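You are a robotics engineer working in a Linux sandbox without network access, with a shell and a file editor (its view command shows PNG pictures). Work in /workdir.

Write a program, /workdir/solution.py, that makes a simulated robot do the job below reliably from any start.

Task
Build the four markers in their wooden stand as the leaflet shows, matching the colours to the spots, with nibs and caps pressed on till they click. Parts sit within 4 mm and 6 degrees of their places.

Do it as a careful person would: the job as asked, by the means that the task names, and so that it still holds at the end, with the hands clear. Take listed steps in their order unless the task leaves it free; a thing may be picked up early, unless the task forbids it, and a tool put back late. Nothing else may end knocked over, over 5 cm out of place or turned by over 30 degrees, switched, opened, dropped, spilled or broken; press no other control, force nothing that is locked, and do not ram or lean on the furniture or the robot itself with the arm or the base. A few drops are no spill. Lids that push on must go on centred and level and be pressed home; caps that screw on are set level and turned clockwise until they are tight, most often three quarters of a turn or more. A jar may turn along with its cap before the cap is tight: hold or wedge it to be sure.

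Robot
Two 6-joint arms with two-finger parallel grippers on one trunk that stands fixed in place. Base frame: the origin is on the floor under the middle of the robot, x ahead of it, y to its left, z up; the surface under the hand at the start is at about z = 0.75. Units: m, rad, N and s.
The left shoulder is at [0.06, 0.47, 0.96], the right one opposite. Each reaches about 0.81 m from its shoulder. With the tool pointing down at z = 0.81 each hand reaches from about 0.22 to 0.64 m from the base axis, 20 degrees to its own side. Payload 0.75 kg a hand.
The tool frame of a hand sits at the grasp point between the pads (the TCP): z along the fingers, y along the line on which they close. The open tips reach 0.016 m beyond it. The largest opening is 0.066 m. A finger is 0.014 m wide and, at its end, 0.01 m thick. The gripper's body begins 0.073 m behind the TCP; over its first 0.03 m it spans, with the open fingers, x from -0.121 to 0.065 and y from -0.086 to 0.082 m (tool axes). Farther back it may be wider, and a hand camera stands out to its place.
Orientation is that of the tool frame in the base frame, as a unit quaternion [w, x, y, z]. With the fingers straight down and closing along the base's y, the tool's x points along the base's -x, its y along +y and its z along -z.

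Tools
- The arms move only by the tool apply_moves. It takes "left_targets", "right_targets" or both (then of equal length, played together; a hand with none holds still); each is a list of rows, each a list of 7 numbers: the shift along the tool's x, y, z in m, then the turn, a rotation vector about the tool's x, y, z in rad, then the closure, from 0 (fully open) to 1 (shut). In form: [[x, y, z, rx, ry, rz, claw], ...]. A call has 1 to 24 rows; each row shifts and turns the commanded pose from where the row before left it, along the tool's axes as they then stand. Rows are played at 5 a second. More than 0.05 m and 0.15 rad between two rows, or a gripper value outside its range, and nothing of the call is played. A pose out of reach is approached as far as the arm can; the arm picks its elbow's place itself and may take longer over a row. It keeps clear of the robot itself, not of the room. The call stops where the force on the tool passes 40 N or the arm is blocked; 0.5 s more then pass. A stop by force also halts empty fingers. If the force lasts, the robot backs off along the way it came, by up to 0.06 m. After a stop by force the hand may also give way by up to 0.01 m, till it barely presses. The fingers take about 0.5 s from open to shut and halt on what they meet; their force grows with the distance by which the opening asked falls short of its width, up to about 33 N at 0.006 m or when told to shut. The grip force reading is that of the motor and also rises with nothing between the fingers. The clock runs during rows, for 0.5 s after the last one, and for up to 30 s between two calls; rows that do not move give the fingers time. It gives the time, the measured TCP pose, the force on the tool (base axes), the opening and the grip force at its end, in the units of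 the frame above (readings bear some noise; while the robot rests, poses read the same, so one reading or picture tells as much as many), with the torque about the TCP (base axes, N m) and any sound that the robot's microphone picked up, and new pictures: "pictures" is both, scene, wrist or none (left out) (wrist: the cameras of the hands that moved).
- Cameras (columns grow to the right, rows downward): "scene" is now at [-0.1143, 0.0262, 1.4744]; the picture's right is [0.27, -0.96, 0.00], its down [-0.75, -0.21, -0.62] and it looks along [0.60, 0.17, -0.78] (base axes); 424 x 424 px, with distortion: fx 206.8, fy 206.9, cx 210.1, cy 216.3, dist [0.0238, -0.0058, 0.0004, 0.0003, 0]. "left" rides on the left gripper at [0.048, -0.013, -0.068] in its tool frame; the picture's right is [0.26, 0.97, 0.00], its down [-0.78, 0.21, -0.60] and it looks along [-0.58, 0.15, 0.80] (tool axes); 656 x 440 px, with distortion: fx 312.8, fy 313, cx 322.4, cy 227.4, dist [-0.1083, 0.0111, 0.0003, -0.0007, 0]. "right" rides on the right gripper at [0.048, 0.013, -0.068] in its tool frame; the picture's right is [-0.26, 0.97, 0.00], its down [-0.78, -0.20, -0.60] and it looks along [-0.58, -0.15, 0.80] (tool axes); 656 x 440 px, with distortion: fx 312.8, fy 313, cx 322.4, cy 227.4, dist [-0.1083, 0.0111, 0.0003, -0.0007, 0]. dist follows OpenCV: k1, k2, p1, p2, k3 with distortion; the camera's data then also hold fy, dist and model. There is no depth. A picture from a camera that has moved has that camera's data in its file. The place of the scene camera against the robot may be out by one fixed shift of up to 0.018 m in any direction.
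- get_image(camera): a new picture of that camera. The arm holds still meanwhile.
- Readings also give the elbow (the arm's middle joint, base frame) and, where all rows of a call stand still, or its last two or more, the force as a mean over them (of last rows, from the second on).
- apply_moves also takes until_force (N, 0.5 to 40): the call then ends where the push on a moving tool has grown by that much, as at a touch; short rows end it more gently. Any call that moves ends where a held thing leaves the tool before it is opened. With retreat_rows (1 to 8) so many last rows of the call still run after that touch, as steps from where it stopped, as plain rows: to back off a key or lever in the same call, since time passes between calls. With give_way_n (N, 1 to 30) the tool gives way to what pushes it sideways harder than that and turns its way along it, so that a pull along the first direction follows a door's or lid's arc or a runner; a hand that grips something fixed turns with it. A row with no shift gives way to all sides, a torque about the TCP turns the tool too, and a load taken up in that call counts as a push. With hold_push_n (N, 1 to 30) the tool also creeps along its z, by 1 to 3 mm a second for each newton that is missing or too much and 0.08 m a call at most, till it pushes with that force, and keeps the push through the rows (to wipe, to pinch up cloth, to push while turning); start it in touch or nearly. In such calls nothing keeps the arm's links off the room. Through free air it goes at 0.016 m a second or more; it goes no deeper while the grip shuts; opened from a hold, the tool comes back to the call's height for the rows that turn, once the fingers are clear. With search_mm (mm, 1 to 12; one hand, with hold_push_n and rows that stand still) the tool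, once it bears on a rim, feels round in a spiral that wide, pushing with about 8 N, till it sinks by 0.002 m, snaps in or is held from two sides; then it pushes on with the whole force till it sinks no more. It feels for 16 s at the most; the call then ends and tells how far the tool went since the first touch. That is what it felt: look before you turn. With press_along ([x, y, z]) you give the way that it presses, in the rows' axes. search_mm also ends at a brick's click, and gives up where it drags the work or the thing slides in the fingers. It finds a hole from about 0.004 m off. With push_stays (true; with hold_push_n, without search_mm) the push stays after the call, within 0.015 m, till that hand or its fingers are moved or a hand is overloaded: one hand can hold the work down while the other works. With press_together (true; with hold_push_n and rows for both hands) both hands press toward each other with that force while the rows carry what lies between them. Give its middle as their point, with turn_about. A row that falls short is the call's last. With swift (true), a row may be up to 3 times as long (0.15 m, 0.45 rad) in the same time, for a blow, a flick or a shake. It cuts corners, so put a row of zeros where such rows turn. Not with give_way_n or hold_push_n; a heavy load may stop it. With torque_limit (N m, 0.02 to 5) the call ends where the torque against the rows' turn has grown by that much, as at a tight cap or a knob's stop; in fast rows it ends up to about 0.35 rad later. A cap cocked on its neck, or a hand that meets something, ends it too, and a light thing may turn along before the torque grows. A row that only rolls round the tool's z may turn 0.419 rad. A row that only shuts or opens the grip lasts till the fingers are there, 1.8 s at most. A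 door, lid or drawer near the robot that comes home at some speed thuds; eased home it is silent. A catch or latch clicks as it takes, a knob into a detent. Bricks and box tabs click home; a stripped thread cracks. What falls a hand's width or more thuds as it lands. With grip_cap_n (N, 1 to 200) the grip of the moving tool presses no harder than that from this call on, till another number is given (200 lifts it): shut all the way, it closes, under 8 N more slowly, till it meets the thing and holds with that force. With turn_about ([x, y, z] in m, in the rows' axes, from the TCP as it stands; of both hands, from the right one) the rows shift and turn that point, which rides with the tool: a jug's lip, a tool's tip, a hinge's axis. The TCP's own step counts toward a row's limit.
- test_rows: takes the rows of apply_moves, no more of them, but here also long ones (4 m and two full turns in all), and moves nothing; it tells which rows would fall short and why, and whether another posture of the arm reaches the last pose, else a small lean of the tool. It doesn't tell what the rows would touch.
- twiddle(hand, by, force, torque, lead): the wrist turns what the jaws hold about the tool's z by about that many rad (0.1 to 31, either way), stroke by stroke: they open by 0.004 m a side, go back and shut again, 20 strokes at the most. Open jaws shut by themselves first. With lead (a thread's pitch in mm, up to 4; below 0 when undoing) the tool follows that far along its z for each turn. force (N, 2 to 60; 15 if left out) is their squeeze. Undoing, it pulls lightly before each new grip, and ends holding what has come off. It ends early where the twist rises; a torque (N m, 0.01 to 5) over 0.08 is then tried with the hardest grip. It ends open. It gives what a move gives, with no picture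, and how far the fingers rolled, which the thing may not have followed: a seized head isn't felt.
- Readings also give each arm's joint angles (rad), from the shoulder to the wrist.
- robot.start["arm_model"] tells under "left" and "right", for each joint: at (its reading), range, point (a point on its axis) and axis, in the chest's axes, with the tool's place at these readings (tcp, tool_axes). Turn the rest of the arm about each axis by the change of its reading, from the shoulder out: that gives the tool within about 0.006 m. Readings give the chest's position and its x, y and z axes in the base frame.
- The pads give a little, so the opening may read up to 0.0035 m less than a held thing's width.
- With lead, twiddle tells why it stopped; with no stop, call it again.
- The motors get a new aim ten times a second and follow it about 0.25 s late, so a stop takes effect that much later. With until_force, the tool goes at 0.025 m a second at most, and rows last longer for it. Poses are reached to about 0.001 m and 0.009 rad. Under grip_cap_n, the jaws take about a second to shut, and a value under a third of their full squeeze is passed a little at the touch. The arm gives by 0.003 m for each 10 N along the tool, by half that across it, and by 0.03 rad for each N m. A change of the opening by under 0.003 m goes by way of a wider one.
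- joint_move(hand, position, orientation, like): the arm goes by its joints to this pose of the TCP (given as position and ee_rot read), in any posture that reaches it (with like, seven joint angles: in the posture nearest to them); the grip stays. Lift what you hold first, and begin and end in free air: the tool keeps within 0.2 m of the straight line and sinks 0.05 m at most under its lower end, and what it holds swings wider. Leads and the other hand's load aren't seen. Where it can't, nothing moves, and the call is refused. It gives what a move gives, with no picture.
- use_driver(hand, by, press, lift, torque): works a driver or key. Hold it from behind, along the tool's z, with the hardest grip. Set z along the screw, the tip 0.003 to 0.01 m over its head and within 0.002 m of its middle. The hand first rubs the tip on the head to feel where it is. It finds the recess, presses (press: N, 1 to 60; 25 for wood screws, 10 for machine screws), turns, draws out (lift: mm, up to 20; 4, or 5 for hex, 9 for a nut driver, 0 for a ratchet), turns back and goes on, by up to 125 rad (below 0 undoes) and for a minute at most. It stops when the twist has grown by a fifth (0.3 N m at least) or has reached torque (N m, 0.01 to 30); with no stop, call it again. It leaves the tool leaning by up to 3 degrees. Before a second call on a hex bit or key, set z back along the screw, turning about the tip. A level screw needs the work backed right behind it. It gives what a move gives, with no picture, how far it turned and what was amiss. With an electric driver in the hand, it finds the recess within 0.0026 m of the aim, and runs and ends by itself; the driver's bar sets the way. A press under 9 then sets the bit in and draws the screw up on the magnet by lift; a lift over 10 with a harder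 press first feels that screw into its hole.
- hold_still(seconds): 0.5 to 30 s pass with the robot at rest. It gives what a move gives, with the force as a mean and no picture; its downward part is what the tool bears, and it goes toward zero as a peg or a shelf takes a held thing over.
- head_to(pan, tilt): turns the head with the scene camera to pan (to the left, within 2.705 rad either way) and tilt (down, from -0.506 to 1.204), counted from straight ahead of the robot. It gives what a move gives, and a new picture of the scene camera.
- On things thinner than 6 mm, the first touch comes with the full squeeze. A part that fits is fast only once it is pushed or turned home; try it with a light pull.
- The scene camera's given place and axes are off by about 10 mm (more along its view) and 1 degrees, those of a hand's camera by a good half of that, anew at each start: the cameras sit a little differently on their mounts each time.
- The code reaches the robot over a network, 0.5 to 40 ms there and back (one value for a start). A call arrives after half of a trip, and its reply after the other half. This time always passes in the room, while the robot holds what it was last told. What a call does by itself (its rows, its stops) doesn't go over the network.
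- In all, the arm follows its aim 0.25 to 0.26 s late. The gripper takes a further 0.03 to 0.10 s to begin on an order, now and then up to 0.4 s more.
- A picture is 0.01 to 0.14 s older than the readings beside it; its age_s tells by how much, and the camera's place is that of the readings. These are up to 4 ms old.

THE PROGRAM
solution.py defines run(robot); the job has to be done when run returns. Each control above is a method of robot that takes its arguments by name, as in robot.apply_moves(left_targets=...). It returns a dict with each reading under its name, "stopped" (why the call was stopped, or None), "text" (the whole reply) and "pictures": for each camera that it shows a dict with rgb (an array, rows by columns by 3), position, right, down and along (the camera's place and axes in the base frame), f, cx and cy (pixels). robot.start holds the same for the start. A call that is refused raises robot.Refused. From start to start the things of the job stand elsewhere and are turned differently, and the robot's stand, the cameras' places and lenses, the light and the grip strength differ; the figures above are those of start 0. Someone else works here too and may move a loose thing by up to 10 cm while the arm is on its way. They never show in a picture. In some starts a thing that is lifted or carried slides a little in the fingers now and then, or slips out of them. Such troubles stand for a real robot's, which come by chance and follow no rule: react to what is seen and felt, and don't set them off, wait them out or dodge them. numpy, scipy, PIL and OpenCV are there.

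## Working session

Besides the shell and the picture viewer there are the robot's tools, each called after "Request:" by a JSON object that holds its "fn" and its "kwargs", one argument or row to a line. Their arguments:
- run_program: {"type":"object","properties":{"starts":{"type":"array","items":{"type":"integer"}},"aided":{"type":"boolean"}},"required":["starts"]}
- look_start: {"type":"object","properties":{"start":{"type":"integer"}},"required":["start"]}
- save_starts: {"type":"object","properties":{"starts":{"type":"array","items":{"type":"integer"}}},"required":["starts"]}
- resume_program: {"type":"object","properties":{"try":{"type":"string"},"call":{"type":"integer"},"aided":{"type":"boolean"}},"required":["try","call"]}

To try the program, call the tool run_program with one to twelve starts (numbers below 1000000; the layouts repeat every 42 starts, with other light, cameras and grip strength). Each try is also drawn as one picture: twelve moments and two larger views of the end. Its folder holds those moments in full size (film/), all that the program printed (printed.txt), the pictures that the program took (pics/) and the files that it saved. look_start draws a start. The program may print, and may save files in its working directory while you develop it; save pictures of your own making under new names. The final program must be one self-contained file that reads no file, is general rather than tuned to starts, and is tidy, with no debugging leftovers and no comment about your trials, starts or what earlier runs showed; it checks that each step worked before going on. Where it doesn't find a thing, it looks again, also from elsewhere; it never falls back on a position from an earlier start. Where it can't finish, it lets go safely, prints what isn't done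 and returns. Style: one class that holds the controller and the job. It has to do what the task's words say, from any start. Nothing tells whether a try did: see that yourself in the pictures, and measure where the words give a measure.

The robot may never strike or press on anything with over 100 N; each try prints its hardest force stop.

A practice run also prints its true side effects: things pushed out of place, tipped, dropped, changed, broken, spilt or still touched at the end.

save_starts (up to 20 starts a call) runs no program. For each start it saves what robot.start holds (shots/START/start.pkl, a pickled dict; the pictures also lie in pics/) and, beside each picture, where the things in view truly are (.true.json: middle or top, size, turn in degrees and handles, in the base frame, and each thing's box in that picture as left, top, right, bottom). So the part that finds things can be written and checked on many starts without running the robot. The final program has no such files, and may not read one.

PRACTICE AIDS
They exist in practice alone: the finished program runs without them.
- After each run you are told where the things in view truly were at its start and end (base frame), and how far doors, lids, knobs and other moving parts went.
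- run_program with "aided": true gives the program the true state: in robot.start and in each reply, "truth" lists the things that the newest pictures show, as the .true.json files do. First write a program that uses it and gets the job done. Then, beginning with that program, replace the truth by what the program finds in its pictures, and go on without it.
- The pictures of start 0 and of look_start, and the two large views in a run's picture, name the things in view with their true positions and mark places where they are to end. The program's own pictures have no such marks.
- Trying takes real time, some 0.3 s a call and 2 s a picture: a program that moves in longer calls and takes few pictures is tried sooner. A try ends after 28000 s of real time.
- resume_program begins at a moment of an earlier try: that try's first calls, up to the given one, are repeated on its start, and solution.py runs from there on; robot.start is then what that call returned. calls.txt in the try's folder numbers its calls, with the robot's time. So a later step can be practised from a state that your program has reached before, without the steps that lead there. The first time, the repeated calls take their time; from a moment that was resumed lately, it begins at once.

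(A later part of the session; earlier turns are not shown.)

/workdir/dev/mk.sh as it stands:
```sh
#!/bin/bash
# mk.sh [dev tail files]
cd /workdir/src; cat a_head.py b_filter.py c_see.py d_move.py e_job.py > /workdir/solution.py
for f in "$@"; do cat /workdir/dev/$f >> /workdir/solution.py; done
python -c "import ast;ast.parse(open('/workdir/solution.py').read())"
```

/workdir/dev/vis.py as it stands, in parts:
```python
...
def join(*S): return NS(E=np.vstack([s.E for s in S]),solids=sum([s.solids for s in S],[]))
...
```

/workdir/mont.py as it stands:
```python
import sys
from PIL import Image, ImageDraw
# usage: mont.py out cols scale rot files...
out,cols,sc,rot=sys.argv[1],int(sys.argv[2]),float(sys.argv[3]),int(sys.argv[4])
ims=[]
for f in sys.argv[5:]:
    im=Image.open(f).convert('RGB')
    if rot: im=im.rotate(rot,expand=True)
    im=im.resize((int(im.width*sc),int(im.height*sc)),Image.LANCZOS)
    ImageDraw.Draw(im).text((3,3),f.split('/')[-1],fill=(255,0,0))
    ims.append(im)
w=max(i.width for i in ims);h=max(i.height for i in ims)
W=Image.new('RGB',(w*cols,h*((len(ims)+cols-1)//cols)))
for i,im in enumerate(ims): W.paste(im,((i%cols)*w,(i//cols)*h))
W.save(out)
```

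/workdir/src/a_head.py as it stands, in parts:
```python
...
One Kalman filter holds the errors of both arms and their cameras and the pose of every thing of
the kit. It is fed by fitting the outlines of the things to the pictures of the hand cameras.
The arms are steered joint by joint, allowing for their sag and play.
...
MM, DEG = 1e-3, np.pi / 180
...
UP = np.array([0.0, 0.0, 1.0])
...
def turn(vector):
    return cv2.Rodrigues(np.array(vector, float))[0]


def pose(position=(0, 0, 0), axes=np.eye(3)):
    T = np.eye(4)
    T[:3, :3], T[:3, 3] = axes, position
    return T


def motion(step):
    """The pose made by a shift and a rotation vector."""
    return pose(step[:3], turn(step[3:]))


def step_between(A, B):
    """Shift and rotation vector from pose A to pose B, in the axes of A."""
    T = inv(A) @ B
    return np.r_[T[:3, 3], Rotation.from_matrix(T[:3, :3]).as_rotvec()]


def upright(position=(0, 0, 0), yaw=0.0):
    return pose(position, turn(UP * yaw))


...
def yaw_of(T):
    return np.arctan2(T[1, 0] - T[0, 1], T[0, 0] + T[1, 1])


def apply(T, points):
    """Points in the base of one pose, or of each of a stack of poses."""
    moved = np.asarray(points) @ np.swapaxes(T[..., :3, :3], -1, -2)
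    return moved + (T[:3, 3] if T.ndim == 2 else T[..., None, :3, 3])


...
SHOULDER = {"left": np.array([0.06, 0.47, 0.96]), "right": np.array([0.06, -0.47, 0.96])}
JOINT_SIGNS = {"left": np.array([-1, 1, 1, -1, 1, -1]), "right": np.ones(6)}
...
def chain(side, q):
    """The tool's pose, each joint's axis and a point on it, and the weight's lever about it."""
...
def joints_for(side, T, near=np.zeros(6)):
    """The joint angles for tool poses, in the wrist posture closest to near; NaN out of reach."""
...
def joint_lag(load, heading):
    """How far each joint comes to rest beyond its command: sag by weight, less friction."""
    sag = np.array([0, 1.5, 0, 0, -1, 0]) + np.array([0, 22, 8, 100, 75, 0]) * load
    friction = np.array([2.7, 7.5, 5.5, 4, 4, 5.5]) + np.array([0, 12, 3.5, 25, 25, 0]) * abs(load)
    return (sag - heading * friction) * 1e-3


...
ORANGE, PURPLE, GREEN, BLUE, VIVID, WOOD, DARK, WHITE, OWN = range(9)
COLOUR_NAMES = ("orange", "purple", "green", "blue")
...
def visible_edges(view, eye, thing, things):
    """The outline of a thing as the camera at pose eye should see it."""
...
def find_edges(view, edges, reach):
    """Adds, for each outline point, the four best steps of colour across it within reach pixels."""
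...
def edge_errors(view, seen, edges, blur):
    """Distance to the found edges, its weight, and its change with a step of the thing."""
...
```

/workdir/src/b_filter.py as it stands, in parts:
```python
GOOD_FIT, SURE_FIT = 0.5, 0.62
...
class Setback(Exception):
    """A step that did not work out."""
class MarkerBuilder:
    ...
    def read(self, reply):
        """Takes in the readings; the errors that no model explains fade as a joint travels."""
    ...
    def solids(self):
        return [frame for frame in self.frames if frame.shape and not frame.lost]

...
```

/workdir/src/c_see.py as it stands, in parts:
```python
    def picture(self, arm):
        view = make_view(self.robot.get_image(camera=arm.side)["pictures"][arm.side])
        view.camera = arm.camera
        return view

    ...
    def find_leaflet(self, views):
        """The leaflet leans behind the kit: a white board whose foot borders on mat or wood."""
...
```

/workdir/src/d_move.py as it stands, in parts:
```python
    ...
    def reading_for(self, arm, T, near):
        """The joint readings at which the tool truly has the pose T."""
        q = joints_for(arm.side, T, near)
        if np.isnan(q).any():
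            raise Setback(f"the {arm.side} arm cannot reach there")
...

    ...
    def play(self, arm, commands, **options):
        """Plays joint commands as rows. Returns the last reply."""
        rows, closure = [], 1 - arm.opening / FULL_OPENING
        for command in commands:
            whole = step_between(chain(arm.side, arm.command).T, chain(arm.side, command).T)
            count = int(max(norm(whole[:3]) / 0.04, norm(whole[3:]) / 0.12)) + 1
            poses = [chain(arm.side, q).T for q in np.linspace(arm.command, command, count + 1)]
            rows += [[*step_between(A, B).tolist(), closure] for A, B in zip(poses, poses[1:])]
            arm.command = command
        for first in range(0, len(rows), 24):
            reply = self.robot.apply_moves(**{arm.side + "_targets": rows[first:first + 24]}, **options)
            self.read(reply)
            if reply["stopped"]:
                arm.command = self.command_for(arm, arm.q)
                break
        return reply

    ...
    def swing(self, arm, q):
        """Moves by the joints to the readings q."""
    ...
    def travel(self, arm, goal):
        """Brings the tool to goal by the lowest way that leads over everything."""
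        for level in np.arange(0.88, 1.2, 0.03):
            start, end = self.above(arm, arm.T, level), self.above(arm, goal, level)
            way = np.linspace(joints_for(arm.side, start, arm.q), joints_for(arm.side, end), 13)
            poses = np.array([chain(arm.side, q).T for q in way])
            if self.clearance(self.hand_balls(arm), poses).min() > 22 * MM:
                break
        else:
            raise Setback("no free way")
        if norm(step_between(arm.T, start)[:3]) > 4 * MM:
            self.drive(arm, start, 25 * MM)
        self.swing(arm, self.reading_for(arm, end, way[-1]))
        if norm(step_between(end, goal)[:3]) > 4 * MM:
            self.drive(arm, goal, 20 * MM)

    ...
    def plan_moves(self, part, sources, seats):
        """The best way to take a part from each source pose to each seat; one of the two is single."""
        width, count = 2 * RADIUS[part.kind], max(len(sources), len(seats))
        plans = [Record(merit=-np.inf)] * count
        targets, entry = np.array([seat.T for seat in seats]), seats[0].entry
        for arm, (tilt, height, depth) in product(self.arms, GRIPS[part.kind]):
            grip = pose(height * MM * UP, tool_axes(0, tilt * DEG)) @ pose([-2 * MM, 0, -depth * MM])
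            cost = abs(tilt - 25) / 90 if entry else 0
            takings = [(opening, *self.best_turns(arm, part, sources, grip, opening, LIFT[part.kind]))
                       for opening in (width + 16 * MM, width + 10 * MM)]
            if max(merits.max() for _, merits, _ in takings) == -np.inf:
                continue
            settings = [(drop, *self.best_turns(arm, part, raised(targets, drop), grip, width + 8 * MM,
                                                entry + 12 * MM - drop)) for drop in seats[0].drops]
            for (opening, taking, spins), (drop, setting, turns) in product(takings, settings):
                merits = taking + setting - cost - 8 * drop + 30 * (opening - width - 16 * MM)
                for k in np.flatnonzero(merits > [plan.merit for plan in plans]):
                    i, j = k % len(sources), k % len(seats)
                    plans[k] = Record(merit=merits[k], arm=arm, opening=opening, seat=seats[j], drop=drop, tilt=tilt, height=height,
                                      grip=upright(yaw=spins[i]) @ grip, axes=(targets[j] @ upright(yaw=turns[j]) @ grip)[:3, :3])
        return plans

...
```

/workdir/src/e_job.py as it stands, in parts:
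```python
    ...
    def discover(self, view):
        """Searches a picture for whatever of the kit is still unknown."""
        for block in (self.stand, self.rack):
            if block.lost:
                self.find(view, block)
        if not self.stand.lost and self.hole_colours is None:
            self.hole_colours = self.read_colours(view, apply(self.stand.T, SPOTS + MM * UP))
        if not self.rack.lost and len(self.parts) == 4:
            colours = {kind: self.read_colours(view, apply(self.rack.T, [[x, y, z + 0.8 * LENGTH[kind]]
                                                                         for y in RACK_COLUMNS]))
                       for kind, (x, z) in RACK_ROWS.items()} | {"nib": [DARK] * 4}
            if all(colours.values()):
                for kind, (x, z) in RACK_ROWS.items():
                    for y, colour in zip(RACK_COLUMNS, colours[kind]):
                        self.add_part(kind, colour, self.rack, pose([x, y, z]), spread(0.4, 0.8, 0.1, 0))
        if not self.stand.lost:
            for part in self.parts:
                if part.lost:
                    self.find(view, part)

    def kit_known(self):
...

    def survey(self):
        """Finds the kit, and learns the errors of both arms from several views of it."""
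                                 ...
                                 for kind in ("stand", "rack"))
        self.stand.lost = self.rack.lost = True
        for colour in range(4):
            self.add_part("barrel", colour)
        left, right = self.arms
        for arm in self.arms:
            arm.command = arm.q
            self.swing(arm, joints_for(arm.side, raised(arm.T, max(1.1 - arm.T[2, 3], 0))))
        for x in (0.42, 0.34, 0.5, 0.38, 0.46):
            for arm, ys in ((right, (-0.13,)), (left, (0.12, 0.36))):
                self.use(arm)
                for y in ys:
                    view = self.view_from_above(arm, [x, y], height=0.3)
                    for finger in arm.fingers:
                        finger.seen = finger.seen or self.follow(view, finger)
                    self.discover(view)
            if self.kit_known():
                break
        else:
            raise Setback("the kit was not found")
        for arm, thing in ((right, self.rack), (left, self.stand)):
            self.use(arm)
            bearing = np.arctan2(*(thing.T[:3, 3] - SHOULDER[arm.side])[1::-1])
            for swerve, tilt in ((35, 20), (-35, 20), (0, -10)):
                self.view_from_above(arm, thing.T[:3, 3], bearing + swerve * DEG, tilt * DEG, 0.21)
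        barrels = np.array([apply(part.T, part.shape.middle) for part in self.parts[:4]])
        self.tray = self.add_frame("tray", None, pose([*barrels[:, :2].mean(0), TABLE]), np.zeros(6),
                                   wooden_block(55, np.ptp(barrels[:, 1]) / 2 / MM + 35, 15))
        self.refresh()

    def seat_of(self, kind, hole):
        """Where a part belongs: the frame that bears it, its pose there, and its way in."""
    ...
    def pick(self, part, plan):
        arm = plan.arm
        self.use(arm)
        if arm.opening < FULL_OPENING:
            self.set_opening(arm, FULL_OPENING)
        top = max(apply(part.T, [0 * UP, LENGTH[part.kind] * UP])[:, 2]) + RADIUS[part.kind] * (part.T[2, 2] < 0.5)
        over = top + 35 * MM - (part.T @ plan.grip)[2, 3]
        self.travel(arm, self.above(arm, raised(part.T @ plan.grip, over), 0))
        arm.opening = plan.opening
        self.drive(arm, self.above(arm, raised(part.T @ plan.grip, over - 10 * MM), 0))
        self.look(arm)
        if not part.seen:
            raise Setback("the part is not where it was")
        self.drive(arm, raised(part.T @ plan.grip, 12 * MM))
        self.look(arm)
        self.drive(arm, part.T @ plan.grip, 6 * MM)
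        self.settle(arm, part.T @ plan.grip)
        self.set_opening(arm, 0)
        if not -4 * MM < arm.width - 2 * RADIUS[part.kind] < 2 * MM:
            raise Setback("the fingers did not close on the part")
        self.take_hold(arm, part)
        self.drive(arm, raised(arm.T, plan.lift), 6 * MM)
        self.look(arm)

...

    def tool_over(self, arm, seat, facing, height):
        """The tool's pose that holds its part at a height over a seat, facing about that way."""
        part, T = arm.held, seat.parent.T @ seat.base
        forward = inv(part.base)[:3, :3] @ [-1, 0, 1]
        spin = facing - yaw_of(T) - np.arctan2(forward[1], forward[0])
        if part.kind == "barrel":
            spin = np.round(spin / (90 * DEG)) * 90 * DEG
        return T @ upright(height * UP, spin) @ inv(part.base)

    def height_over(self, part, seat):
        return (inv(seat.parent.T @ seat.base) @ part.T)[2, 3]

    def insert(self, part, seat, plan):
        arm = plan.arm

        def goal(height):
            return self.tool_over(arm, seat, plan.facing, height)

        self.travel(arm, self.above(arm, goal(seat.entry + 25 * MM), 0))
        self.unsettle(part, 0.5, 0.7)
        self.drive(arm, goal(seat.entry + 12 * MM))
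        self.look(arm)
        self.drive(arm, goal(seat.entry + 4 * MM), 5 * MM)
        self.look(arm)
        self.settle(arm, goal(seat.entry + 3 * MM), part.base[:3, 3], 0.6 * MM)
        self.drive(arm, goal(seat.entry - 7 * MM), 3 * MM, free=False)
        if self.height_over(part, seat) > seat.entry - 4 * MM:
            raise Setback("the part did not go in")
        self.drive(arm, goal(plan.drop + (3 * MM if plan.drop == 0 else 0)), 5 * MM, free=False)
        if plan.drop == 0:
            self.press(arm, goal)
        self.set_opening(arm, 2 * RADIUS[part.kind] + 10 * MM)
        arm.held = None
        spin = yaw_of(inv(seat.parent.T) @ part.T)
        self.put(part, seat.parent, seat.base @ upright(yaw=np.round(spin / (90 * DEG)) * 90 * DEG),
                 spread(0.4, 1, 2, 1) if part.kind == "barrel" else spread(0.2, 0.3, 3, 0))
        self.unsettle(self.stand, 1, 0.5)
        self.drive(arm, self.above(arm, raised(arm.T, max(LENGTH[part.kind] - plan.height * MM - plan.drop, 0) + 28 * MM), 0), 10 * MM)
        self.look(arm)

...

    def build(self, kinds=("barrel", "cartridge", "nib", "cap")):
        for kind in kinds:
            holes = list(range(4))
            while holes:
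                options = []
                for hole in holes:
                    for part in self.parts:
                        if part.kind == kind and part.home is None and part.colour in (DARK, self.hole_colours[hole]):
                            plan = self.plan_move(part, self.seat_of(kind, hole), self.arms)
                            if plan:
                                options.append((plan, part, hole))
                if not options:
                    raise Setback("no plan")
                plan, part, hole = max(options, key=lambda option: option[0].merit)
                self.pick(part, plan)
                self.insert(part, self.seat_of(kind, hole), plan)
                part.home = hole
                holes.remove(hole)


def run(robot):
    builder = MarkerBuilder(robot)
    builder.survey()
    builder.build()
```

```bash
cd /workdir; python - <<'E'
s=open('src/e_job.py').read()
s=s.replace('''        for x in (0.42, 0.34, 0.5, 0.38, 0.46):
            for arm, ys''','''        views = []
        for x in (0.42, 0.34, 0.5, 0.38, 0.46):
            for arm, ys''')
s=s.replace('''                    self.discover(view)
            if self.kit_known():''','''                    self.discover(view)
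                    views.append(view)
            if not (self.leaflet or self.stand.lost or self.rack.lost):
                self.find_leaflet(views)
                for view in views:
                    self.discover(view)
            if self.kit_known():''') if False else s.replace('''                    self.discover(view)
            if self.kit_known():''','''                    views.append(view)
                    self.discover(view)
                    if len(views) >= 2 and not (self.leaflet or self.stand.lost or self.rack.lost):
                        self.find_leaflet(views)
            if self.kit_known():''')
s=s.replace("        if not self.stand.lost:\n            for part","        if self.leaflet:\n            for part")
s=s.replace("plan.lift","LIFT[part.kind]")
a=s.index("    def tool_over"); b=s.index("    def height_over")
s=s[:a]+'''    def tool_over(self, arm, plan, height):
        """The tool's pose that holds its part at a height over the planned seat."""
        part, T = arm.held, plan.seat.parent.T @ plan.seat.base
        spin = yaw_of(inv(T) @ pose(axes=plan.axes) @ part.base)
        if part.kind == "barrel":
            spin = np.round(spin / (90 * DEG)) * 90 * DEG
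        return T @ upright(height * UP, spin) @ inv(part.base)

'''+s[b:]
s=s.replace("def insert(self, part, seat, plan):\n        arm = plan.arm","def insert(self, part, plan):\n        arm, seat = plan.arm, plan.seat")
s=s.replace("self.tool_over(arm, seat, plan.facing, height)","self.tool_over(arm, plan, height)")
a=s.index("    def build"); b=s.index("def run(robot)")
s=s[:a]+'''    def next_move(self, kind):
        options = []
        for hole in range(4):
            if not any(part.kind == kind and part.home == hole for part in self.parts):
                parts = [part for part in self.parts if part.kind == kind and part.home is None
                         and part.colour in (DARK, self.hole_colours[hole])]
                seat = self.seat_of(kind, hole)
                far = norm((seat.T[:3, 3] - SHOULDER["left"])[:2]) * (kind == "barrel")
                for part in parts:
                    plan = self.plan_moves(part, part.T[None], [seat])[0]
                    options.append((min(plan.merit, 0.4) + far + 0.01 * plan.merit, part, plan, hole))
        return max(options, key=lambda option: option[0])[1:]

    def place_next(self, kind):
        part, plan, hole = self.next_move(kind)
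        if plan.merit == -np.inf:
            raise Setback("no plan")
        self.pick(part, plan)
        self.insert(part, plan)
        part.home = hole

    def build(self):
        for kind in ("barrel", "cartridge", "nib", "cap"):
            for _ in range(4):
                self.place_next(kind)


'''+s[b:]
open('src/e_job.py','w').write(s)
E
cat > dev/tail.py <<'E'


# ============================ development tail
import pickle, os, time, glob, traceback
np.set_printoptions(precision=1, suppress=True, linewidth=200, formatter={'float': '{:.1f}'.format})
def truth_pose(t):
    R = turn(UP * t['yaw'] * DEG)
    if t['name'].endswith('barrel') and t['tilt'] > 45: R = R @ turn([-np.pi / 2, 0, 0])
    return pose(np.array(t['centre']) - R[:, 2] * t['size'][2] / 2, R)
def draw(B, view, sc=2):
    im = cv2.resize((view.image * 255).astype(np.uint8), None, fx=sc, fy=sc, interpolation=cv2.INTER_CUBIC)
    for t in B.solids():
        if t.kind == 'finger' and t.parent is not view.camera.parent: continue
        e = visible_edges(view, view.camera.T, t, B.solids())
        if not len(e.points): continue
        find_edges(view, e, 3); _, w, _ = edge_errors(view, inv(view.camera.T) @ t.T, e, .8)
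        for p, k in zip(e.pixels, w): cv2.circle(im, tuple(int(round(x)) for x in (p + .5) * sc - .5), 1, (0, 255, 0) if k > .5 else (255, 0, 0), -1)
    return im
class Proxy:
    def __init__(self, robot, n=0):
        self.r, self.n, self.start, self.Refused, self.truth, self.t, self.log = robot, n, robot.start, robot.Refused, {}, 0, []
    def __getattr__(self, name):
        def call(*a, **k):
            m = getattr(self.r, name)(*a, **k); self.n += 1
            self.last = m
            if m.get('truth'): self.truth = m['truth']
            self.t = m.get('t', self.t)
            self.log.append((self.n, name, k, {a: b for a, b in m.items() if a not in ('pictures', 'arm_model')}))
            extra = [l for l in m.get('text', '').split('\n') if l and not l.startswith(('t:', 'left_', 'right_', 'chest', 'head'))]
            if name != 'get_image' and (extra or m.get('stopped')): print('   #%d' % self.n, m.get('stopped'), extra)
            return m
        return call
def nm(p): return (COLOUR_NAMES[p.colour][:2] if p.colour < 4 else '') + p.kind[:4]
def truth_of(B, p):
    c = [t for t in B.robot.truth if t['name'].endswith(p.kind) and (p.colour >= 4 or t['name'].startswith(COLOUR_NAMES[p.colour]))]
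    mid = apply(p.T, p.shape.middle)
    return min(c, key=lambda t: norm(t['centre'] - mid)) if c else None
def err(B, p):
    t = truth_of(B, p)
    return '%s e%s' % (nm(p), (apply(p.T, p.shape.middle) - t['centre']) * 1000) + ' z%.0f t%s' % (t['centre'][2] * 1000 - 750 - t['size'][2] * 500, t['tilt']) if t else nm(p) + ' ?'
class Dev(MarkerBuilder):
    verbose, focus, overlay = 1, None, True
    def look(self, arm):
        T0 = arm.T.copy(); t0 = time.process_time()
        self.shares = {}
        view = super().look(arm)
        if self.overlay: cv2.imwrite('o%03d.jpg' % self.robot.n, draw(self, view)[..., ::-1])
        if self.verbose:
            f = self.focus
            print(' #%d look %s jump%s' % (self.robot.n, arm.side[0], (arm.T[:3, 3] - T0[:3, 3]) * 1000), 'miss', [nm(p) for p in self.parts if p.seen is False],
                  '' if f is None else '%s sh%s' % (err(self, f), self.shares.get(id(f))), err(self, self.stand) if not self.stand.lost else '')
        return view
    def match(self, view, thing, least=GOOD_FIT):
        s = super().match(view, thing, least)
        if hasattr(self, 'shares'): self.shares[id(thing)] = s and round(float(s), 2)
        return s
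    def drive(self, arm, goal, *a, **k):
        r = super().drive(arm, goal, *a, **k)
        if self.verbose > 1:
            print(' #%d drive miss%s rot%s F%s' % (self.robot.n, (arm.T[:3, 3] - goal[:3, 3]) * 1000, step_between(goal, arm.T)[3:] / DEG, r[arm.side + '_force']))
        return r
    def set_opening(self, arm, opening):
        r = super().set_opening(arm, opening)
        if self.verbose > 1: print(' #%d opening %.1f -> %.1f F%s' % (self.robot.n, opening * 1000, arm.width * 1000, r[arm.side + '_grasp_force']))
        return r
    def pick(self, part, plan):
        self.focus = part
        self.save()
        print('PICK', nm(part), plan.arm.side, 'tilt', plan.tilt, 'h', plan.height, 'drop', plan.drop * 1000, 'merit %.2f' % plan.merit, 't=%.0f' % self.robot.t)
        return super().pick(part, plan)
    def insert(self, part, plan):
        self.job = part, plan
        self.save()
        print('INSERT')
        return super().insert(part, plan)
    def save(self):
        d = {k: v for k, v in self.__dict__.items() if k != 'robot'}
        pickle.dump(d, open('s%03d.pkl' % self.robot.n, 'wb')); print('saved', self.robot.n)
def begin(robot, resume=None):
    if resume:
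        B = Dev.__new__(Dev); B.__dict__.update(pickle.load(open('/workdir/runs/%s/s%03d.pkl' % resume, 'rb'))); B.robot = Proxy(robot, resume[1])
        B.read(robot.start)
    else:
        B = Dev(Proxy(robot))
    return B
def run(robot):
    B = begin(robot, RESUME)
    try: main(B)
    except Exception: print(traceback.format_exc()[-700:])
    finally: pickle.dump(B.robot.log, open('log.pkl', 'wb')); print('t=%.0f calls=%d cpu=%.0f' % (B.robot.t, B.robot.n, time.process_time()))
E
cat > dev/x1.py <<'E'
RESUME=None
def main(B):
    B.survey(); print([err(B,p) for p in B.parts[:4]], B.leaflet.T[:3,3]*1000)
    B.verbose=2
    B.place_next('barrel')
E
dev/mk.sh tail.py x1.py
```

```text
(no output)
```

Request:
{"fn": "run_program", "kwargs": {
  "starts": [0],
  "aided": true
}}

```text
start 0: the program ran to its end; ended at 114 s after 68 calls; force stops 0; side effects: refill orange barrel is still touched; picture: runs/011_start0/film.png
truly, at the start (base frame, m): marker stand middle [0.46, 0.142, 0.768], turned 144.0 degrees; orange marker barrel middle [0.462, 0.368, 0.775], turned -89.0 degrees; orange ink cartridge middle [0.52, -0.055, 0.802], turned -90.0 degrees; purple marker barrel middle [0.462, 0.473, 0.775], turned -87.0 degrees; purple ink cartridge middle [0.52, -0.155, 0.802], turned -90.0 degrees; green marker barrel middle [0.46, 0.325, 0.775], turned -86.0 degrees; green ink cartridge middle [0.52, -0.005, 0.802], turned -90.0 degrees; blue marker barrel middle [0.464, 0.409, 0.775], turned -87.0 degrees; blue ink cartridge middle [0.52, -0.105, 0.802], turned -90.0 degrees; marker nib middle [0.46, -0.005, 0.797], turned -90.0 degrees; orange round cap middle [0.4, -0.155, 0.789], turned -90.0 degrees; marker nib middle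 [0.46, -0.055, 0.797], turned -90.0 degrees; purple round cap middle [0.4, -0.105, 0.789], turned -90.0 degrees; marker nib middle [0.46, -0.105, 0.797], turned -90.0 degrees; green round cap middle [0.4, -0.055, 0.789], turned -90.0 degrees; marker nib middle [0.46, -0.155, 0.797], turned -90.0 degrees
truly, at the end (base frame, m): marker stand middle [0.46, 0.142, 0.768], turned 144.0 degrees; orange marker barrel middle [0.462, 0.368, 0.933], turned -89.0 degrees; orange ink cartridge middle [0.52, -0.055, 0.802], turned -90.0 degrees; purple marker barrel middle [0.462, 0.473, 0.775], turned -87.0 degrees; purple ink cartridge middle [0.52, -0.155, 0.802], turned -90.0 degrees; green marker barrel middle [0.46, 0.325, 0.775], turned -86.0 degrees; green ink cartridge middle [0.52, -0.005, 0.802], turned -90.0 degrees; blue marker barrel middle [0.464, 0.409, 0.775], turned -87.0 degrees; blue ink cartridge middle [0.52, -0.105, 0.802], turned -90.0 degrees; marker nib middle [0.46, -0.005, 0.797], turned -90.0 degrees; orange round cap middle [0.4, -0.155, 0.789], turned -90.0 degrees; marker nib middle [0.46, -0.055, 0.797], turned -90.0 degrees; purple round cap middle [0.4, -0.105, 0.789], turned -90.0 degrees; marker nib middle [0.46, -0.105, 0.797], turned -90.0 degrees; green round cap middle [0.4, -0.055, 0.789], turned -90.0 degrees; marker nib middle [0.46, -0.155, 0.797], turned -90.0 degrees
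7]"]
 #55 look l jump[0.4 0.4 -0.0] miss []  stan e[-0.9 3.2 -0.0] z0 t0
['orbarr e[-1.5 3.3 -0.4] z-19 t90', 'pubarr e[-2.2 2.6 -0.2] z-19 t90', 'grbarr e[-1.7 3.4 0.1] z-19 t90', 'blbarr e[-1.2 3.6 -0.3] z-19 t90'] [621.3 109.0 750.0]
saved 55
PICK orbarr left tilt 70 h 58 drop 22.0 merit 0.56 t=93
   #57 None ["left joints allow a turn about the tool's z of: [3.142, -2.793]"]
 #57 drive miss[2.0 -0.4 -0.0] rot[0.3 0.1 0.3] F[3.6, -0.8, 5.1]
   #58 None ["left joints allow a turn about the tool's z of: [3.142, -2.793]"]
 #58 drive miss[0.6 0.0 0.7] rot[-0.2 -0.2 0.1] F[4.1, 0.5, 3.7]
 #59 look l jump[-0.4 0.4 0.4] miss [] orbarr e[-1.7 3.0 -0.2] z-19 t90 sh0.83 stan e[-1.0 3.2 -0.1] z0 t0
   #60 None ["left joints allow a turn about the tool's z of: [3.142, -2.793]"]
 #60 drive miss[-1.7 -1.0 -2.0] rot[0.1 0.3 -0.2] F[4.9, -0.8, 4.0]
 #61 look l jump[0.8 0.0 0.9] miss [] orbarr e[-1.9 2.9 -0.3] z-19 t90 sh0.77 stan e[-1.1 3.2 -0.1] z0 t0
   #62 None ["left joints allow a turn about the tool's z of: [3.142, -2.793]"]
 #62 drive miss[-0.2 0.9 0.9] rot[-0.1 0.1 0.1] F[0.5, 0.2, 4.6]
   #63 None ["left joints allow a turn about the tool's z of: [3.142, -2.793]"]
 #63 drive miss[-0.1 0.4 0.9] rot[-0.1 0.0 -0.4] F[2.7, 0.5, 9.7]
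   #64 None ["left joints allow a turn about the tool's z of: [3.142, -2.793]"]
 #64 opening 0.0 -> 18.6 F33.0
   #65 None ["left joints allow a turn about the tool's z of: [3.142, -2.793]"]
 #65 drive miss[-1.3 -1.2 0.4] rot[-0.0 -0.1 0.6] F[-0.6, 0.5, -7.8]
 #66 look l jump[-0.4 -0.2 -0.3] miss [] orbarr e[-1.6 3.9 -0.1] z26 t90 sh0.79 stan e[-1.1 3.2 -0.1] z0 t0
saved 66
INSERT
   #67 None ["left joints allow a turn about the tool's z of: [3.142, -2.793]"]
 #67 drive miss[2.2 0.3 -0.4] rot[-0.2 0.2 -0.2] F[-2.7, 0.3, -8.3]
for(arm, end, way[-1]))
    ~~~~~~~~~~^^^^^^^^^^^^^^^^^^^^^^^^^^^^^^^^^^^^^^^^^^
  File "solution.py", line 783, in swing
    reply = self.robot.joint_move(
        hand=arm.side, position=T[:3, 3].tolist(),
        orientation=np.roll(Rotation.from_matrix(T[:3, :3]).as_quat(), 1).tolist(),
        like=np.insert(arm.command * JOINT_SIGNS[arm.side], 2, 0).tolist())
  File "solution.py", line 1141, in call
    m = getattr(self.r, name)(*a, **k); self.n += 1
    return self._answer()
           ~~~~~~~~~~~~^^
Refused: it found no way there; nothing moved

t=114 calls=67 cpu=34
```

```bash
cd /workdir; sed -i "s/('t:', 'left_', 'right_', 'chest', 'head')/('t:', 'left_', 'right_', 'chest', 'head', 'left joints allow', 'right joints allow')/" dev/tail.py; grep -v "joints allow" runs/011_start0/printed.txt | head -30; cat runs/011_start0/calls.txt | tr '\n' ';' | sed 's/apply_moves/am/g;s/joint_move/jm/g;s/get_image/im/g' | head -c 1500; cat > dev/ld.py <<'E'
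import sys,pickle,types
src=''.join(open('/workdir/src/'+f).read() for f in('a_head.py','b_filter.py','c_see.py','d_move.py','e_job.py'))+open('/workdir/dev/tail.py').read()
exec(src)
def load(run,n):
    B=Dev.__new__(Dev); B.__dict__.update(pickle.load(open('/workdir/runs/%s/s%03d.pkl'%(run,n),'rb'))); return B
def log(run): return pickle.load(open('/workdir/runs/%s/log.pkl'%run,'rb'))
E
cd dev; python - <<'E'
from ld import *
np.set_printoptions(precision=3,formatter=None)
B=load('011_start0',66); part,plan=B.job; arm=plan.arm
g=B.tool_over(arm,plan,plan.seat.entry+.025); print(g, joints_for('left',g), arm.q)
print(log('011_start0')[-1][3]['left_joint angles'])
E
python ../mont.py /tmp/m.png 2 .5 0 ../runs/011_start0/o061.jpg ../runs/011_start0/o066.jpg
```

```text
 #6 look r jump[0.0 0.0 0.0] miss []  
 #10 look l jump[1.7 6.6 3.4] miss ['nib']  
 #13 look l jump[-1.8 -3.2 1.2] miss []  stan e[-2.8 0.2 -0.0] z0 t0
 #17 look r jump[1.2 1.3 0.7] miss []  stan e[-1.0 2.7 -0.0] z0 t0
 #21 look l jump[-0.5 1.4 -0.6] miss []  stan e[-2.3 3.1 -0.0] z0 t0
 #24 look l jump[0.3 -0.2 0.8] miss []  stan e[-1.9 3.0 -0.0] z0 t0
 #28 look r jump[-0.2 0.4 -0.5] miss []  stan e[-1.7 3.5 -0.0] z0 t0
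 #32 look l jump[1.2 -0.0 -0.8] miss []  stan e[-0.9 3.2 -0.0] z0 t0
 #35 look l jump[0.0 -0.3 -0.1] miss []  stan e[-0.9 3.7 0.0] z0 t0
 #39 look r jump[-2.6 0.8 -0.6] miss []  stan e[-1.3 3.0 -0.0] z0 t0
 #42 look r jump[1.6 1.0 0.7] miss []  stan e[-1.1 3.2 -0.1] z0 t0
 #45 look r jump[-0.2 0.4 0.7] miss []  stan e[-1.0 3.4 -0.1] z0 t0
 #49 look l jump[0.4 0.4 -0.6] miss []  stan e[-1.2 3.3 -0.0] z0 t0
 #52 look l jump[-0.1 0.0 -0.3] miss []  stan e[-1.1 3.2 -0.0] z0 t0
 #55 look l jump[0.4 0.4 -0.0] miss []  stan e[-0.9 3.2 -0.0] z0 t0
['orbarr e[-1.5 3.3 -0.4] z-19 t90', 'pubarr e[-2.2 2.6 -0.2] z-19 t90', 'grbarr e[-1.7 3.4 0.1] z-19 t90', 'blbarr e[-1.2 3.6 -0.3] z-19 t90'] [621.3 109.0 750.0]
saved 55
PICK orbarr left tilt 70 h 58 drop 22.0 merit 0.56 t=93
 #57 drive miss[2.0 -0.4 -0.0] rot[0.3 0.1 0.3] F[3.6, -0.8, 5.1]
 #58 drive miss[0.6 0.0 0.7] rot[-0.2 -0.2 0.1] F[4.1, 0.5, 3.7]
 #59 look l jump[-0.4 0.4 0.4] miss [] orbarr e[-1.7 3.0 -0.2] z-19 t90 sh0.83 stan e[-1.0 3.2 -0.1] z0 t0
 #60 drive miss[-1.7 -1.0 -2.0] rot[0.1 0.3 -0.2] F[4.9, -0.8, 4.0]
 #61 look l jump[0.8 0.0 0.9] miss [] orbarr e[-1.9 2.9 -0.3] z-19 t90 sh0.77 stan e[-1.1 3.2 -0.1] z0 t0
 #62 drive miss[-0.2 0.9 0.9] rot[-0.1 0.1 0.1] F[0.5, 0.2, 4.6]
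 #63 drive miss[-0.1 0.4 0.9] rot[-0.1 0.0 -0.4] F[2.7, 0.5, 9.7]
 #64 opening 0.0 -> 18.6 F33.0
 #65 drive miss[-1.3 -1.2 0.4] rot[-0.0 -0.1 0.6] F[-0.6, 0.5, -7.8]
 #66 look l jump[-0.4 -0.2 -0.3] miss [] orbarr e[-1.6 3.9 -0.1] z26 t90 sh0.79 stan e[-1.1 3.2 -0.1] z0 t0
saved 66
INSERT
1 1.0 s jm;2 2.3 s jm;3 4.4 s jm;4 6.9 s jm;5 7.8 s am;6 7.9 s im;7 12.2 s jm;8 14.7 s jm;9 15.6 s am;10 15.7 s im;11 20.5 s jm;12 21.4 s am;13 21.4 s im;14 28.6 s jm;15 31.2 s jm;16 32.2 s am;17 32.2 s im;18 36.2 s jm;19 38.9 s jm;20 39.8 s am;21 39.8 s im;22 42.4 s jm;23 43.3 s am;24 43.3 s im;25 46.4 s jm;26 48.7 s jm;27 49.7 s am;28 49.7 s im;29 53.4 s jm;30 55.7 s jm;31 56.7 s am;32 56.7 s im;33 60.9 s jm;34 61.8 s am;35 61.8 s im;36 64.6 s jm;37 66.5 s jm;38 67.4 s am;39 67.4 s im;40 71.6 s jm;41 72.5 s am;42 72.5 s im;43 75.7 s jm;44 76.6 s am;45 76.6 s im;46 80.0 s jm;47 82.7 s jm;48 83.6 s am;49 83.7 s im;50 87.7 s jm;51 88.6 s am;52 88.6 s im;53 91.9 s jm;54 92.9 s am;55 92.9 s im;56 97.3 s jm;57 99.3 s am;58 100.6 s am;59 100.6 s im;60 103.0 s am;61 103.0 s im;62 105.4 s am;63 106.8 s am;64 107.9 s am;65 111.2 s am;66 111.2 s im;67 114.1 s am;[[-0.267  0.581  0.769  0.514]
 [ 0.211  0.814 -0.542  0.096]
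 [-0.94   0.018 -0.34   0.873]
 [ 0.     0.     0.     1.   ]] [-0.725  0.586  1.889 -0.195 -0.564  0.147] [-0.183  0.654  1.422 -0.126  1.379 -0.216]
[0.183, 0.522, 0.0, 1.255, 0.122, 1.681, 0.241]
```

View /tmp/m.png

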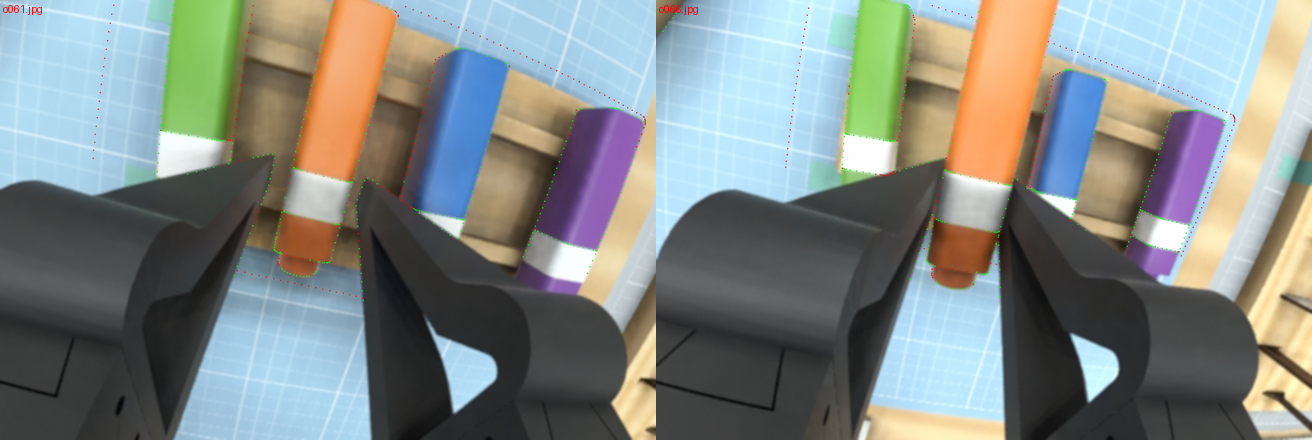

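```bash
cd /workdir; python - <<'E'
s=open('src/d_move.py').read()
s=s.replace('''        self.swing(arm, self.reading_for(arm, end, way[-1]))
''','''        q = self.reading_for(arm, end, way[-1])
        for leg in np.linspace(arm.q, q, 2 + int(abs(q - arm.q).max() / 1.1))[1:]:
            self.swing(arm, leg)
''')
open('src/d_move.py','w').write(s)
E
cat > dev/x1.py <<'E'
RESUME=('011_start0',66)
def main(B):
    B.verbose=2
    part,plan=B.job; B.insert(part,plan); part.home=B.hole_colours.index(part.colour)
    B.verbose=1
    for i in range(3): B.place_next('barrel')
    B.save()
E
dev/mk.sh tail.py x1.py
```

```text
(no output)
```

Request:
{"fn": "resume_program", "kwargs": {
  "try": "011_start0",
  "call": 66,
  "aided": true
}}

```text
start 0: the program crashed; ended at 111 s after 0 calls; force stops 0; side effects: refill orange barrel is still touched; picture: runs/012_start0/film.png
truly, at the start (base frame, m): marker stand middle [0.46, 0.142, 0.768], turned 144.0 degrees; orange marker barrel middle [0.462, 0.368, 0.775], turned -89.0 degrees; orange ink cartridge middle [0.52, -0.055, 0.802], turned -90.0 degrees; purple marker barrel middle [0.462, 0.473, 0.775], turned -87.0 degrees; purple ink cartridge middle [0.52, -0.155, 0.802], turned -90.0 degrees; green marker barrel middle [0.46, 0.325, 0.775], turned -86.0 degrees; green ink cartridge middle [0.52, -0.005, 0.802], turned -90.0 degrees; blue marker barrel middle [0.464, 0.409, 0.775], turned -87.0 degrees; blue ink cartridge middle [0.52, -0.105, 0.802], turned -90.0 degrees; marker nib middle [0.46, -0.005, 0.797], turned -90.0 degrees; orange round cap middle [0.4, -0.155, 0.789], turned -90.0 degrees; marker nib middle [0.46, -0.055, 0.797], turned -90.0 degrees; purple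 round cap middle [0.4, -0.105, 0.789], turned -90.0 degrees; marker nib middle [0.46, -0.105, 0.797], turned -90.0 degrees; green round cap middle [0.4, -0.055, 0.789], turned -90.0 degrees; marker nib middle [0.46, -0.155, 0.797], turned -90.0 degrees
truly, at the end (base frame, m): marker stand middle [0.46, 0.142, 0.768], turned 144.0 degrees; orange marker barrel middle [0.46, 0.368, 0.82], turned -88.0 degrees; orange ink cartridge middle [0.52, -0.055, 0.802], turned -90.0 degrees; purple marker barrel middle [0.462, 0.473, 0.775], turned -87.0 degrees; purple ink cartridge middle [0.52, -0.155, 0.802], turned -90.0 degrees; green marker barrel middle [0.46, 0.325, 0.775], turned -86.0 degrees; green ink cartridge middle [0.52, -0.005, 0.802], turned -90.0 degrees; blue marker barrel middle [0.464, 0.409, 0.775], turned -87.0 degrees; blue ink cartridge middle [0.52, -0.105, 0.802], turned -90.0 degrees; marker nib middle [0.46, -0.005, 0.797], turned -90.0 degrees; orange round cap middle [0.4, -0.155, 0.789], turned -90.0 degrees; marker nib middle [0.46, -0.055, 0.797], turned -90.0 degrees; purple round cap middle [0.4, -0.105, 0.789], turned -90.0 degrees; marker nib middle [0.46, -0.105, 0.797], turned -90.0 degrees; green round cap middle [0.4, -0.055, 0.789], turned -90.0 degrees; marker nib middle [0.46, -0.155, 0.797], turned -90.0 degrees
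Traceback (most recent call last):
  File "solution.py", line 1206, in run
    B = begin(robot, RESUME)
  File "solution.py", line 1201, in begin
    B.read(robot.start)
    ~~~~~~^^^^^^^^^^^^^
  File "solution.py", line 528, in read
    q = np.delete(reply[arm.side + "_joint angles"], 2) * JOINT_SIGNS[arm.side]
                  ~~~~~^^^^^^^^^^^^^^^^^^^^^^^^^^^^
KeyError: 'left_joint angles'
```

```bash
cd /workdir; sed -i "s/^        B.read(robot.start)/        if 'left_width' in robot.start: B.read(robot.start)/" dev/tail.py; dev/mk.sh tail.py x1.py
```

```text
(no output)
```

Request:
{"fn": "resume_program", "kwargs": {
  "try": "011_start0",
  "call": 66,
  "aided": true
}}

```text
start 0: the program ran to its end; ended at 131 s after 13 calls; force stops 0; side effects: refill orange barrel is still touched; picture: runs/013_start0/film.png
truly, at the start (base frame, m): marker stand middle [0.46, 0.142, 0.768], turned 144.0 degrees; orange marker barrel middle [0.462, 0.368, 0.775], turned -89.0 degrees; orange ink cartridge middle [0.52, -0.055, 0.802], turned -90.0 degrees; purple marker barrel middle [0.462, 0.473, 0.775], turned -87.0 degrees; purple ink cartridge middle [0.52, -0.155, 0.802], turned -90.0 degrees; green marker barrel middle [0.46, 0.325, 0.775], turned -86.0 degrees; green ink cartridge middle [0.52, -0.005, 0.802], turned -90.0 degrees; blue marker barrel middle [0.464, 0.409, 0.775], turned -87.0 degrees; blue ink cartridge middle [0.52, -0.105, 0.802], turned -90.0 degrees; marker nib middle [0.46, -0.005, 0.797], turned -90.0 degrees; orange round cap middle [0.4, -0.155, 0.789], turned -90.0 degrees; marker nib middle [0.46, -0.055, 0.797], turned -90.0 degrees; purple round cap middle [0.4, -0.105, 0.789], turned -90.0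 degrees; marker nib middle [0.46, -0.105, 0.797], turned -90.0 degrees; green round cap middle [0.4, -0.055, 0.789], turned -90.0 degrees; marker nib middle [0.46, -0.155, 0.797], turned -90.0 degrees
truly, at the end (base frame, m): marker stand middle [0.46, 0.142, 0.768], turned 144.0 degrees; orange marker barrel middle [0.522, 0.088, 0.825], turned -126.0 degrees; orange ink cartridge middle [0.52, -0.055, 0.802], turned -90.0 degrees; purple marker barrel middle [0.462, 0.473, 0.775], turned -87.0 degrees; purple ink cartridge middle [0.52, -0.155, 0.802], turned -90.0 degrees; green marker barrel middle [0.46, 0.325, 0.775], turned -86.0 degrees; green ink cartridge middle [0.52, -0.005, 0.802], turned -90.0 degrees; blue marker barrel middle [0.464, 0.409, 0.775], turned -87.0 degrees; blue ink cartridge middle [0.52, -0.105, 0.802], turned -90.0 degrees; marker nib middle [0.46, -0.005, 0.797], turned -90.0 degrees; orange round cap middle [0.4, -0.155, 0.789], turned -90.0 degrees; marker nib middle [0.46, -0.055, 0.797], turned -90.0 degrees; purple round cap middle [0.4, -0.105, 0.789], turned -90.0 degrees; marker nib middle [0.46, -0.105, 0.797], turned -90.0 degrees; green round cap middle [0.4, -0.055, 0.789], turned -90.0 degrees; marker nib middle [0.46, -0.155, 0.797], turned -90.0 degrees
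saved 66
INSERT
 #67 drive miss[3.0 0.6 -0.6] rot[-0.4 0.3 -0.2] F[-2.7, 0.4, -6.6]
 #70 drive miss[-0.0 -3.2 -1.6] rot[0.1 -0.1 -0.0] F[-8.1, 8.0, 5.9]
 #71 drive miss[-0.4 -1.3 1.6] rot[0.3 -0.2 0.2] F[1.4, -2.8, 3.9]
 #72 look l jump[0.5 -0.8 -0.6] miss [] orbarr e[-0.6 3.1 0.1] z49 t0 sh0.73 stan e[-1.1 3.2 -0.1] z0 t0
 #73 drive miss[1.0 0.5 2.6] rot[0.0 -0.3 -0.2] F[1.6, -3.6, 4.2]
 #74 look l jump[0.0 0.3 -0.9] miss [] orbarr e[-0.7 3.3 0.6] z41 t0 sh0.73 stan e[-1.1 3.2 -0.1] z0 t0
 #75 drive miss[-0.7 1.4 -0.2] rot[-0.2 -0.0 -0.0] F[2.7, -0.3, 4.4]
 #76 drive miss[-2.0 0.3 -2.4] rot[0.1 0.2 0.4] F[-7.1, 5.8, 6.5]
 #77 drive miss[-1.8 0.3 -1.9] rot[0.4 0.3 0.1] F[-1.1, 0.4, -8.4]
 #78 drive miss[-0.4 1.0 1.5] rot[-0.0 -0.1 0.1] F[1.2, -1.7, -8.8]
 #79 drive miss[0.5 -0.9 3.2] rot[-0.1 -0.5 0.6] F[-8.3, 6.3, 6.3]
Traceback (most recent call last):
  File "solution.py", line 1207, in run
    try: main(B)
         ~~~~^^^
  File "solution.py", line 1213, in main
    part,plan=B.job; B.insert(part,plan); part.home=B.hole_colours.index(part.colour)
                     ~~~~~~~~^^^^^^^^^^^
  File "solution.py", line 1194, in insert
    return super().insert(part, plan)
           ~~~~~~~~~~~~~~^^^^^^^^^^^^
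  File "solution.py", line 1073, in insert
    raise Setback("the part did not go in")
<run_path>.Setback: the part did not go in

t=131 calls=79 cpu=4
```

```bash
cd /workdir/dev; cat > j1.py <<'E'
from ld import *
def joints(run,T=None,side='left',first=0):
    q=None
    for n,name,k,m in log(run):
        if name=='get_image': continue
        if name=='joint_move':
            if k['hand']!=side: continue
            T=pose(k['position'],Rotation.from_quat(np.roll(k['orientation'],-1)).as_matrix())
        elif side+'_targets' in k and T is not None:
            for r in k[side+'_targets']: T=T@motion(r[:6])
        else: continue
        r=np.delete(m[side+"_joint angles"],2)*JOINT_SIGNS[side]; c=joints_for(side,T,r); ch=chain(side,r)
        if q is not None and n>=first:
            h=np.sign(r-q)
            print('#%d'%n,'dc',np.round((c-pc)*1000).astype(int),'dq',np.round((r-q)*1000).astype(int),'q-c',(r-c)*1000,'mod',joint_lag(ch.load,0)*1000 if n%5==0 else '',(joint_lag(ch.load,-1)-joint_lag(ch.load,0))*1000 if n%5==0 else '')
        q,pc=r,c
if __name__=='__main__':
    joints('011_start0',first=56); joints('013_start0')
E
python j1.py
```

```text
#56 dc [ 534   38  255  -61 -118 -150] dq [ 527   40  235  -52 -109 -152] q-c [-3.3 5.4 -4.1 4.0 3.2 8.4] mod  
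#57 dc [   1   91   55    0 -146   20] dq [   3   98   44   -4 -141   13] q-c [-0.8 12.7 -15.5 0.0 8.2 1.2] mod  
#58 dc [ -6  13  14   7 -27 -12] dq [ -3   9  17   7 -30  -6] q-c [2.1 9.1 -12.6 -0.2 5.4 6.8] mod  
#60 dc [ 13  27  14 -30 -46  30] dq [  8  30  18 -28 -47  20] q-c [-2.8 12.2 -8.5 1.9 4.1 -3.3] mod [0.0 28.2 3.7 0.8 -2.5 0.0] [2.7 22.0 7.1 4.2 4.5 5.5]
#62 dc [ -6  21   2  11 -25   1] dq [  0  19   1   9 -21   3] q-c [3.2 9.7 -9.8 -0.2 8.2 -1.3] mod  
#63 dc [-1  1  0 -6 -3 -9] dq [-1  0  0  0 -1 -9] q-c [3.0 8.5 -9.8 5.5 9.8 -1.0] mod  
#64 dc [0 0 0 0 0 0] dq [ 3  0  2  4  0 -1] q-c [6.0 8.5 -7.8 9.5 9.8 -2.0] mod  
#65 dc [   0 -124  -33   11  113  -10] dq [ -3 -88  -9   1  94   0] q-c [3.0 44.9 16.6 -0.4 -8.8 8.5] mod [0.0 27.7 3.8 0.8 -2.5 0.0] [2.7 21.8 7.2 4.2 4.5 5.5]
#67 dc [   0 -143 -149    0  291  -20] dq [   0 -132 -167    4  302  -25] q-c [3.0 55.4 -1.0 3.6 2.1 3.4] mod  
#69 dc [ -264   -50   317  -100 -1055   217] dq [ -265   -53   317  -101 -1052   218] q-c [2.6 46.3 -4.0 3.2 12.4 -5.4] mod  
#70 dc [   0  201   -3   84 -167  -97] dq [  -5  168    2   68 -168  -81] q-c [-2.4 13.7 1.1 -12.9 11.0 10.1] mod [0.0 26.0 3.5 -0.8 5.5 0.0] [2.7 20.8 7.0 4.2 6.2 5.5]
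#71 dc [  6  27  13  15 -29 -14] dq [  5  23   5  25 -28 -19] q-c [-3.2 9.3 -7.3 -2.5 12.3 5.1] mod  
#73 dc [  2  18   1  -8 -11  -3] dq [  5  14   2   5 -12 -10] q-c [-0.1 5.8 -6.7 10.0 11.3 -1.5] mod  
#75 dc [-7  4  0 -3  0 12] dq [-3  3  5 -9 -4  9] q-c [3.5 5.0 -1.7 4.3 7.3 -4.5] mod [0.0 26.0 3.3 -0.8 5.5 0.0] [2.7 20.9 7.0 4.2 6.2 5.5]
#76 dc [  0   2 -11  12  13  -9] dq [-2  4  0  5  0  1] q-c [1.5 7.4 9.1 -3.0 -5.5 5.3] mod  
#77 dc [  4 -42  -5   0   4  -3] dq [  3  -2  -1  13   7 -14] q-c [0.2 47.6 12.7 10.0 -2.0 -5.7] mod  
#78 dc [  0   0  -4 -10 -15  11] dq [  0  -5   0 -13  -3  11] q-c [0.2 42.6 16.5 6.5 10.0 -6.1] mod  
#79 dc [  0  68  -9  13 -21 -11] dq [ -3  29 -11  -1 -25   7] q-c [-2.8 3.6 14.0 -7.4 6.2 11.8] mod  
```

```bash
cd /workdir; cat > dev/x2.py <<'E'
RESUME=('011_start0',66)
def main(B):
    part,plan=B.job; arm=plan.arm
    B.travel(arm,B.tool_over(arm,plan,.12))
    c=arm.command.copy(); q0=arm.q.copy(); out=[]
    def jm(c):
        T=chain('left',c).T; arm.command=c
        B.read(B.robot.joint_move(hand='left',position=T[:3,3].tolist(),orientation=np.roll(Rotation.from_matrix(T[:3,:3]).as_quat(),1).tolist(),like=np.insert(c*JOINT_SIGNS['left'],2,0).tolist()))
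    w=np.array([1,2.5,1.3,1,1,1])*1e-3
    for mode in (0,1):
        for d in [3]*14+[0]*3+[-3]*14+[0]*3+[3]*6:
            c=c+d*w
            B.play(arm,[c]*3) if mode==0 else jm(c)
            m=B.robot.last
            out.append((mode,c,arm.q,m['left_position'],m['left_ee_rot'],m['t']))
    pickle.dump(out,open('out.pkl','wb'))
E
dev/mk.sh tail.py x2.py
```

```text
(no output)
```

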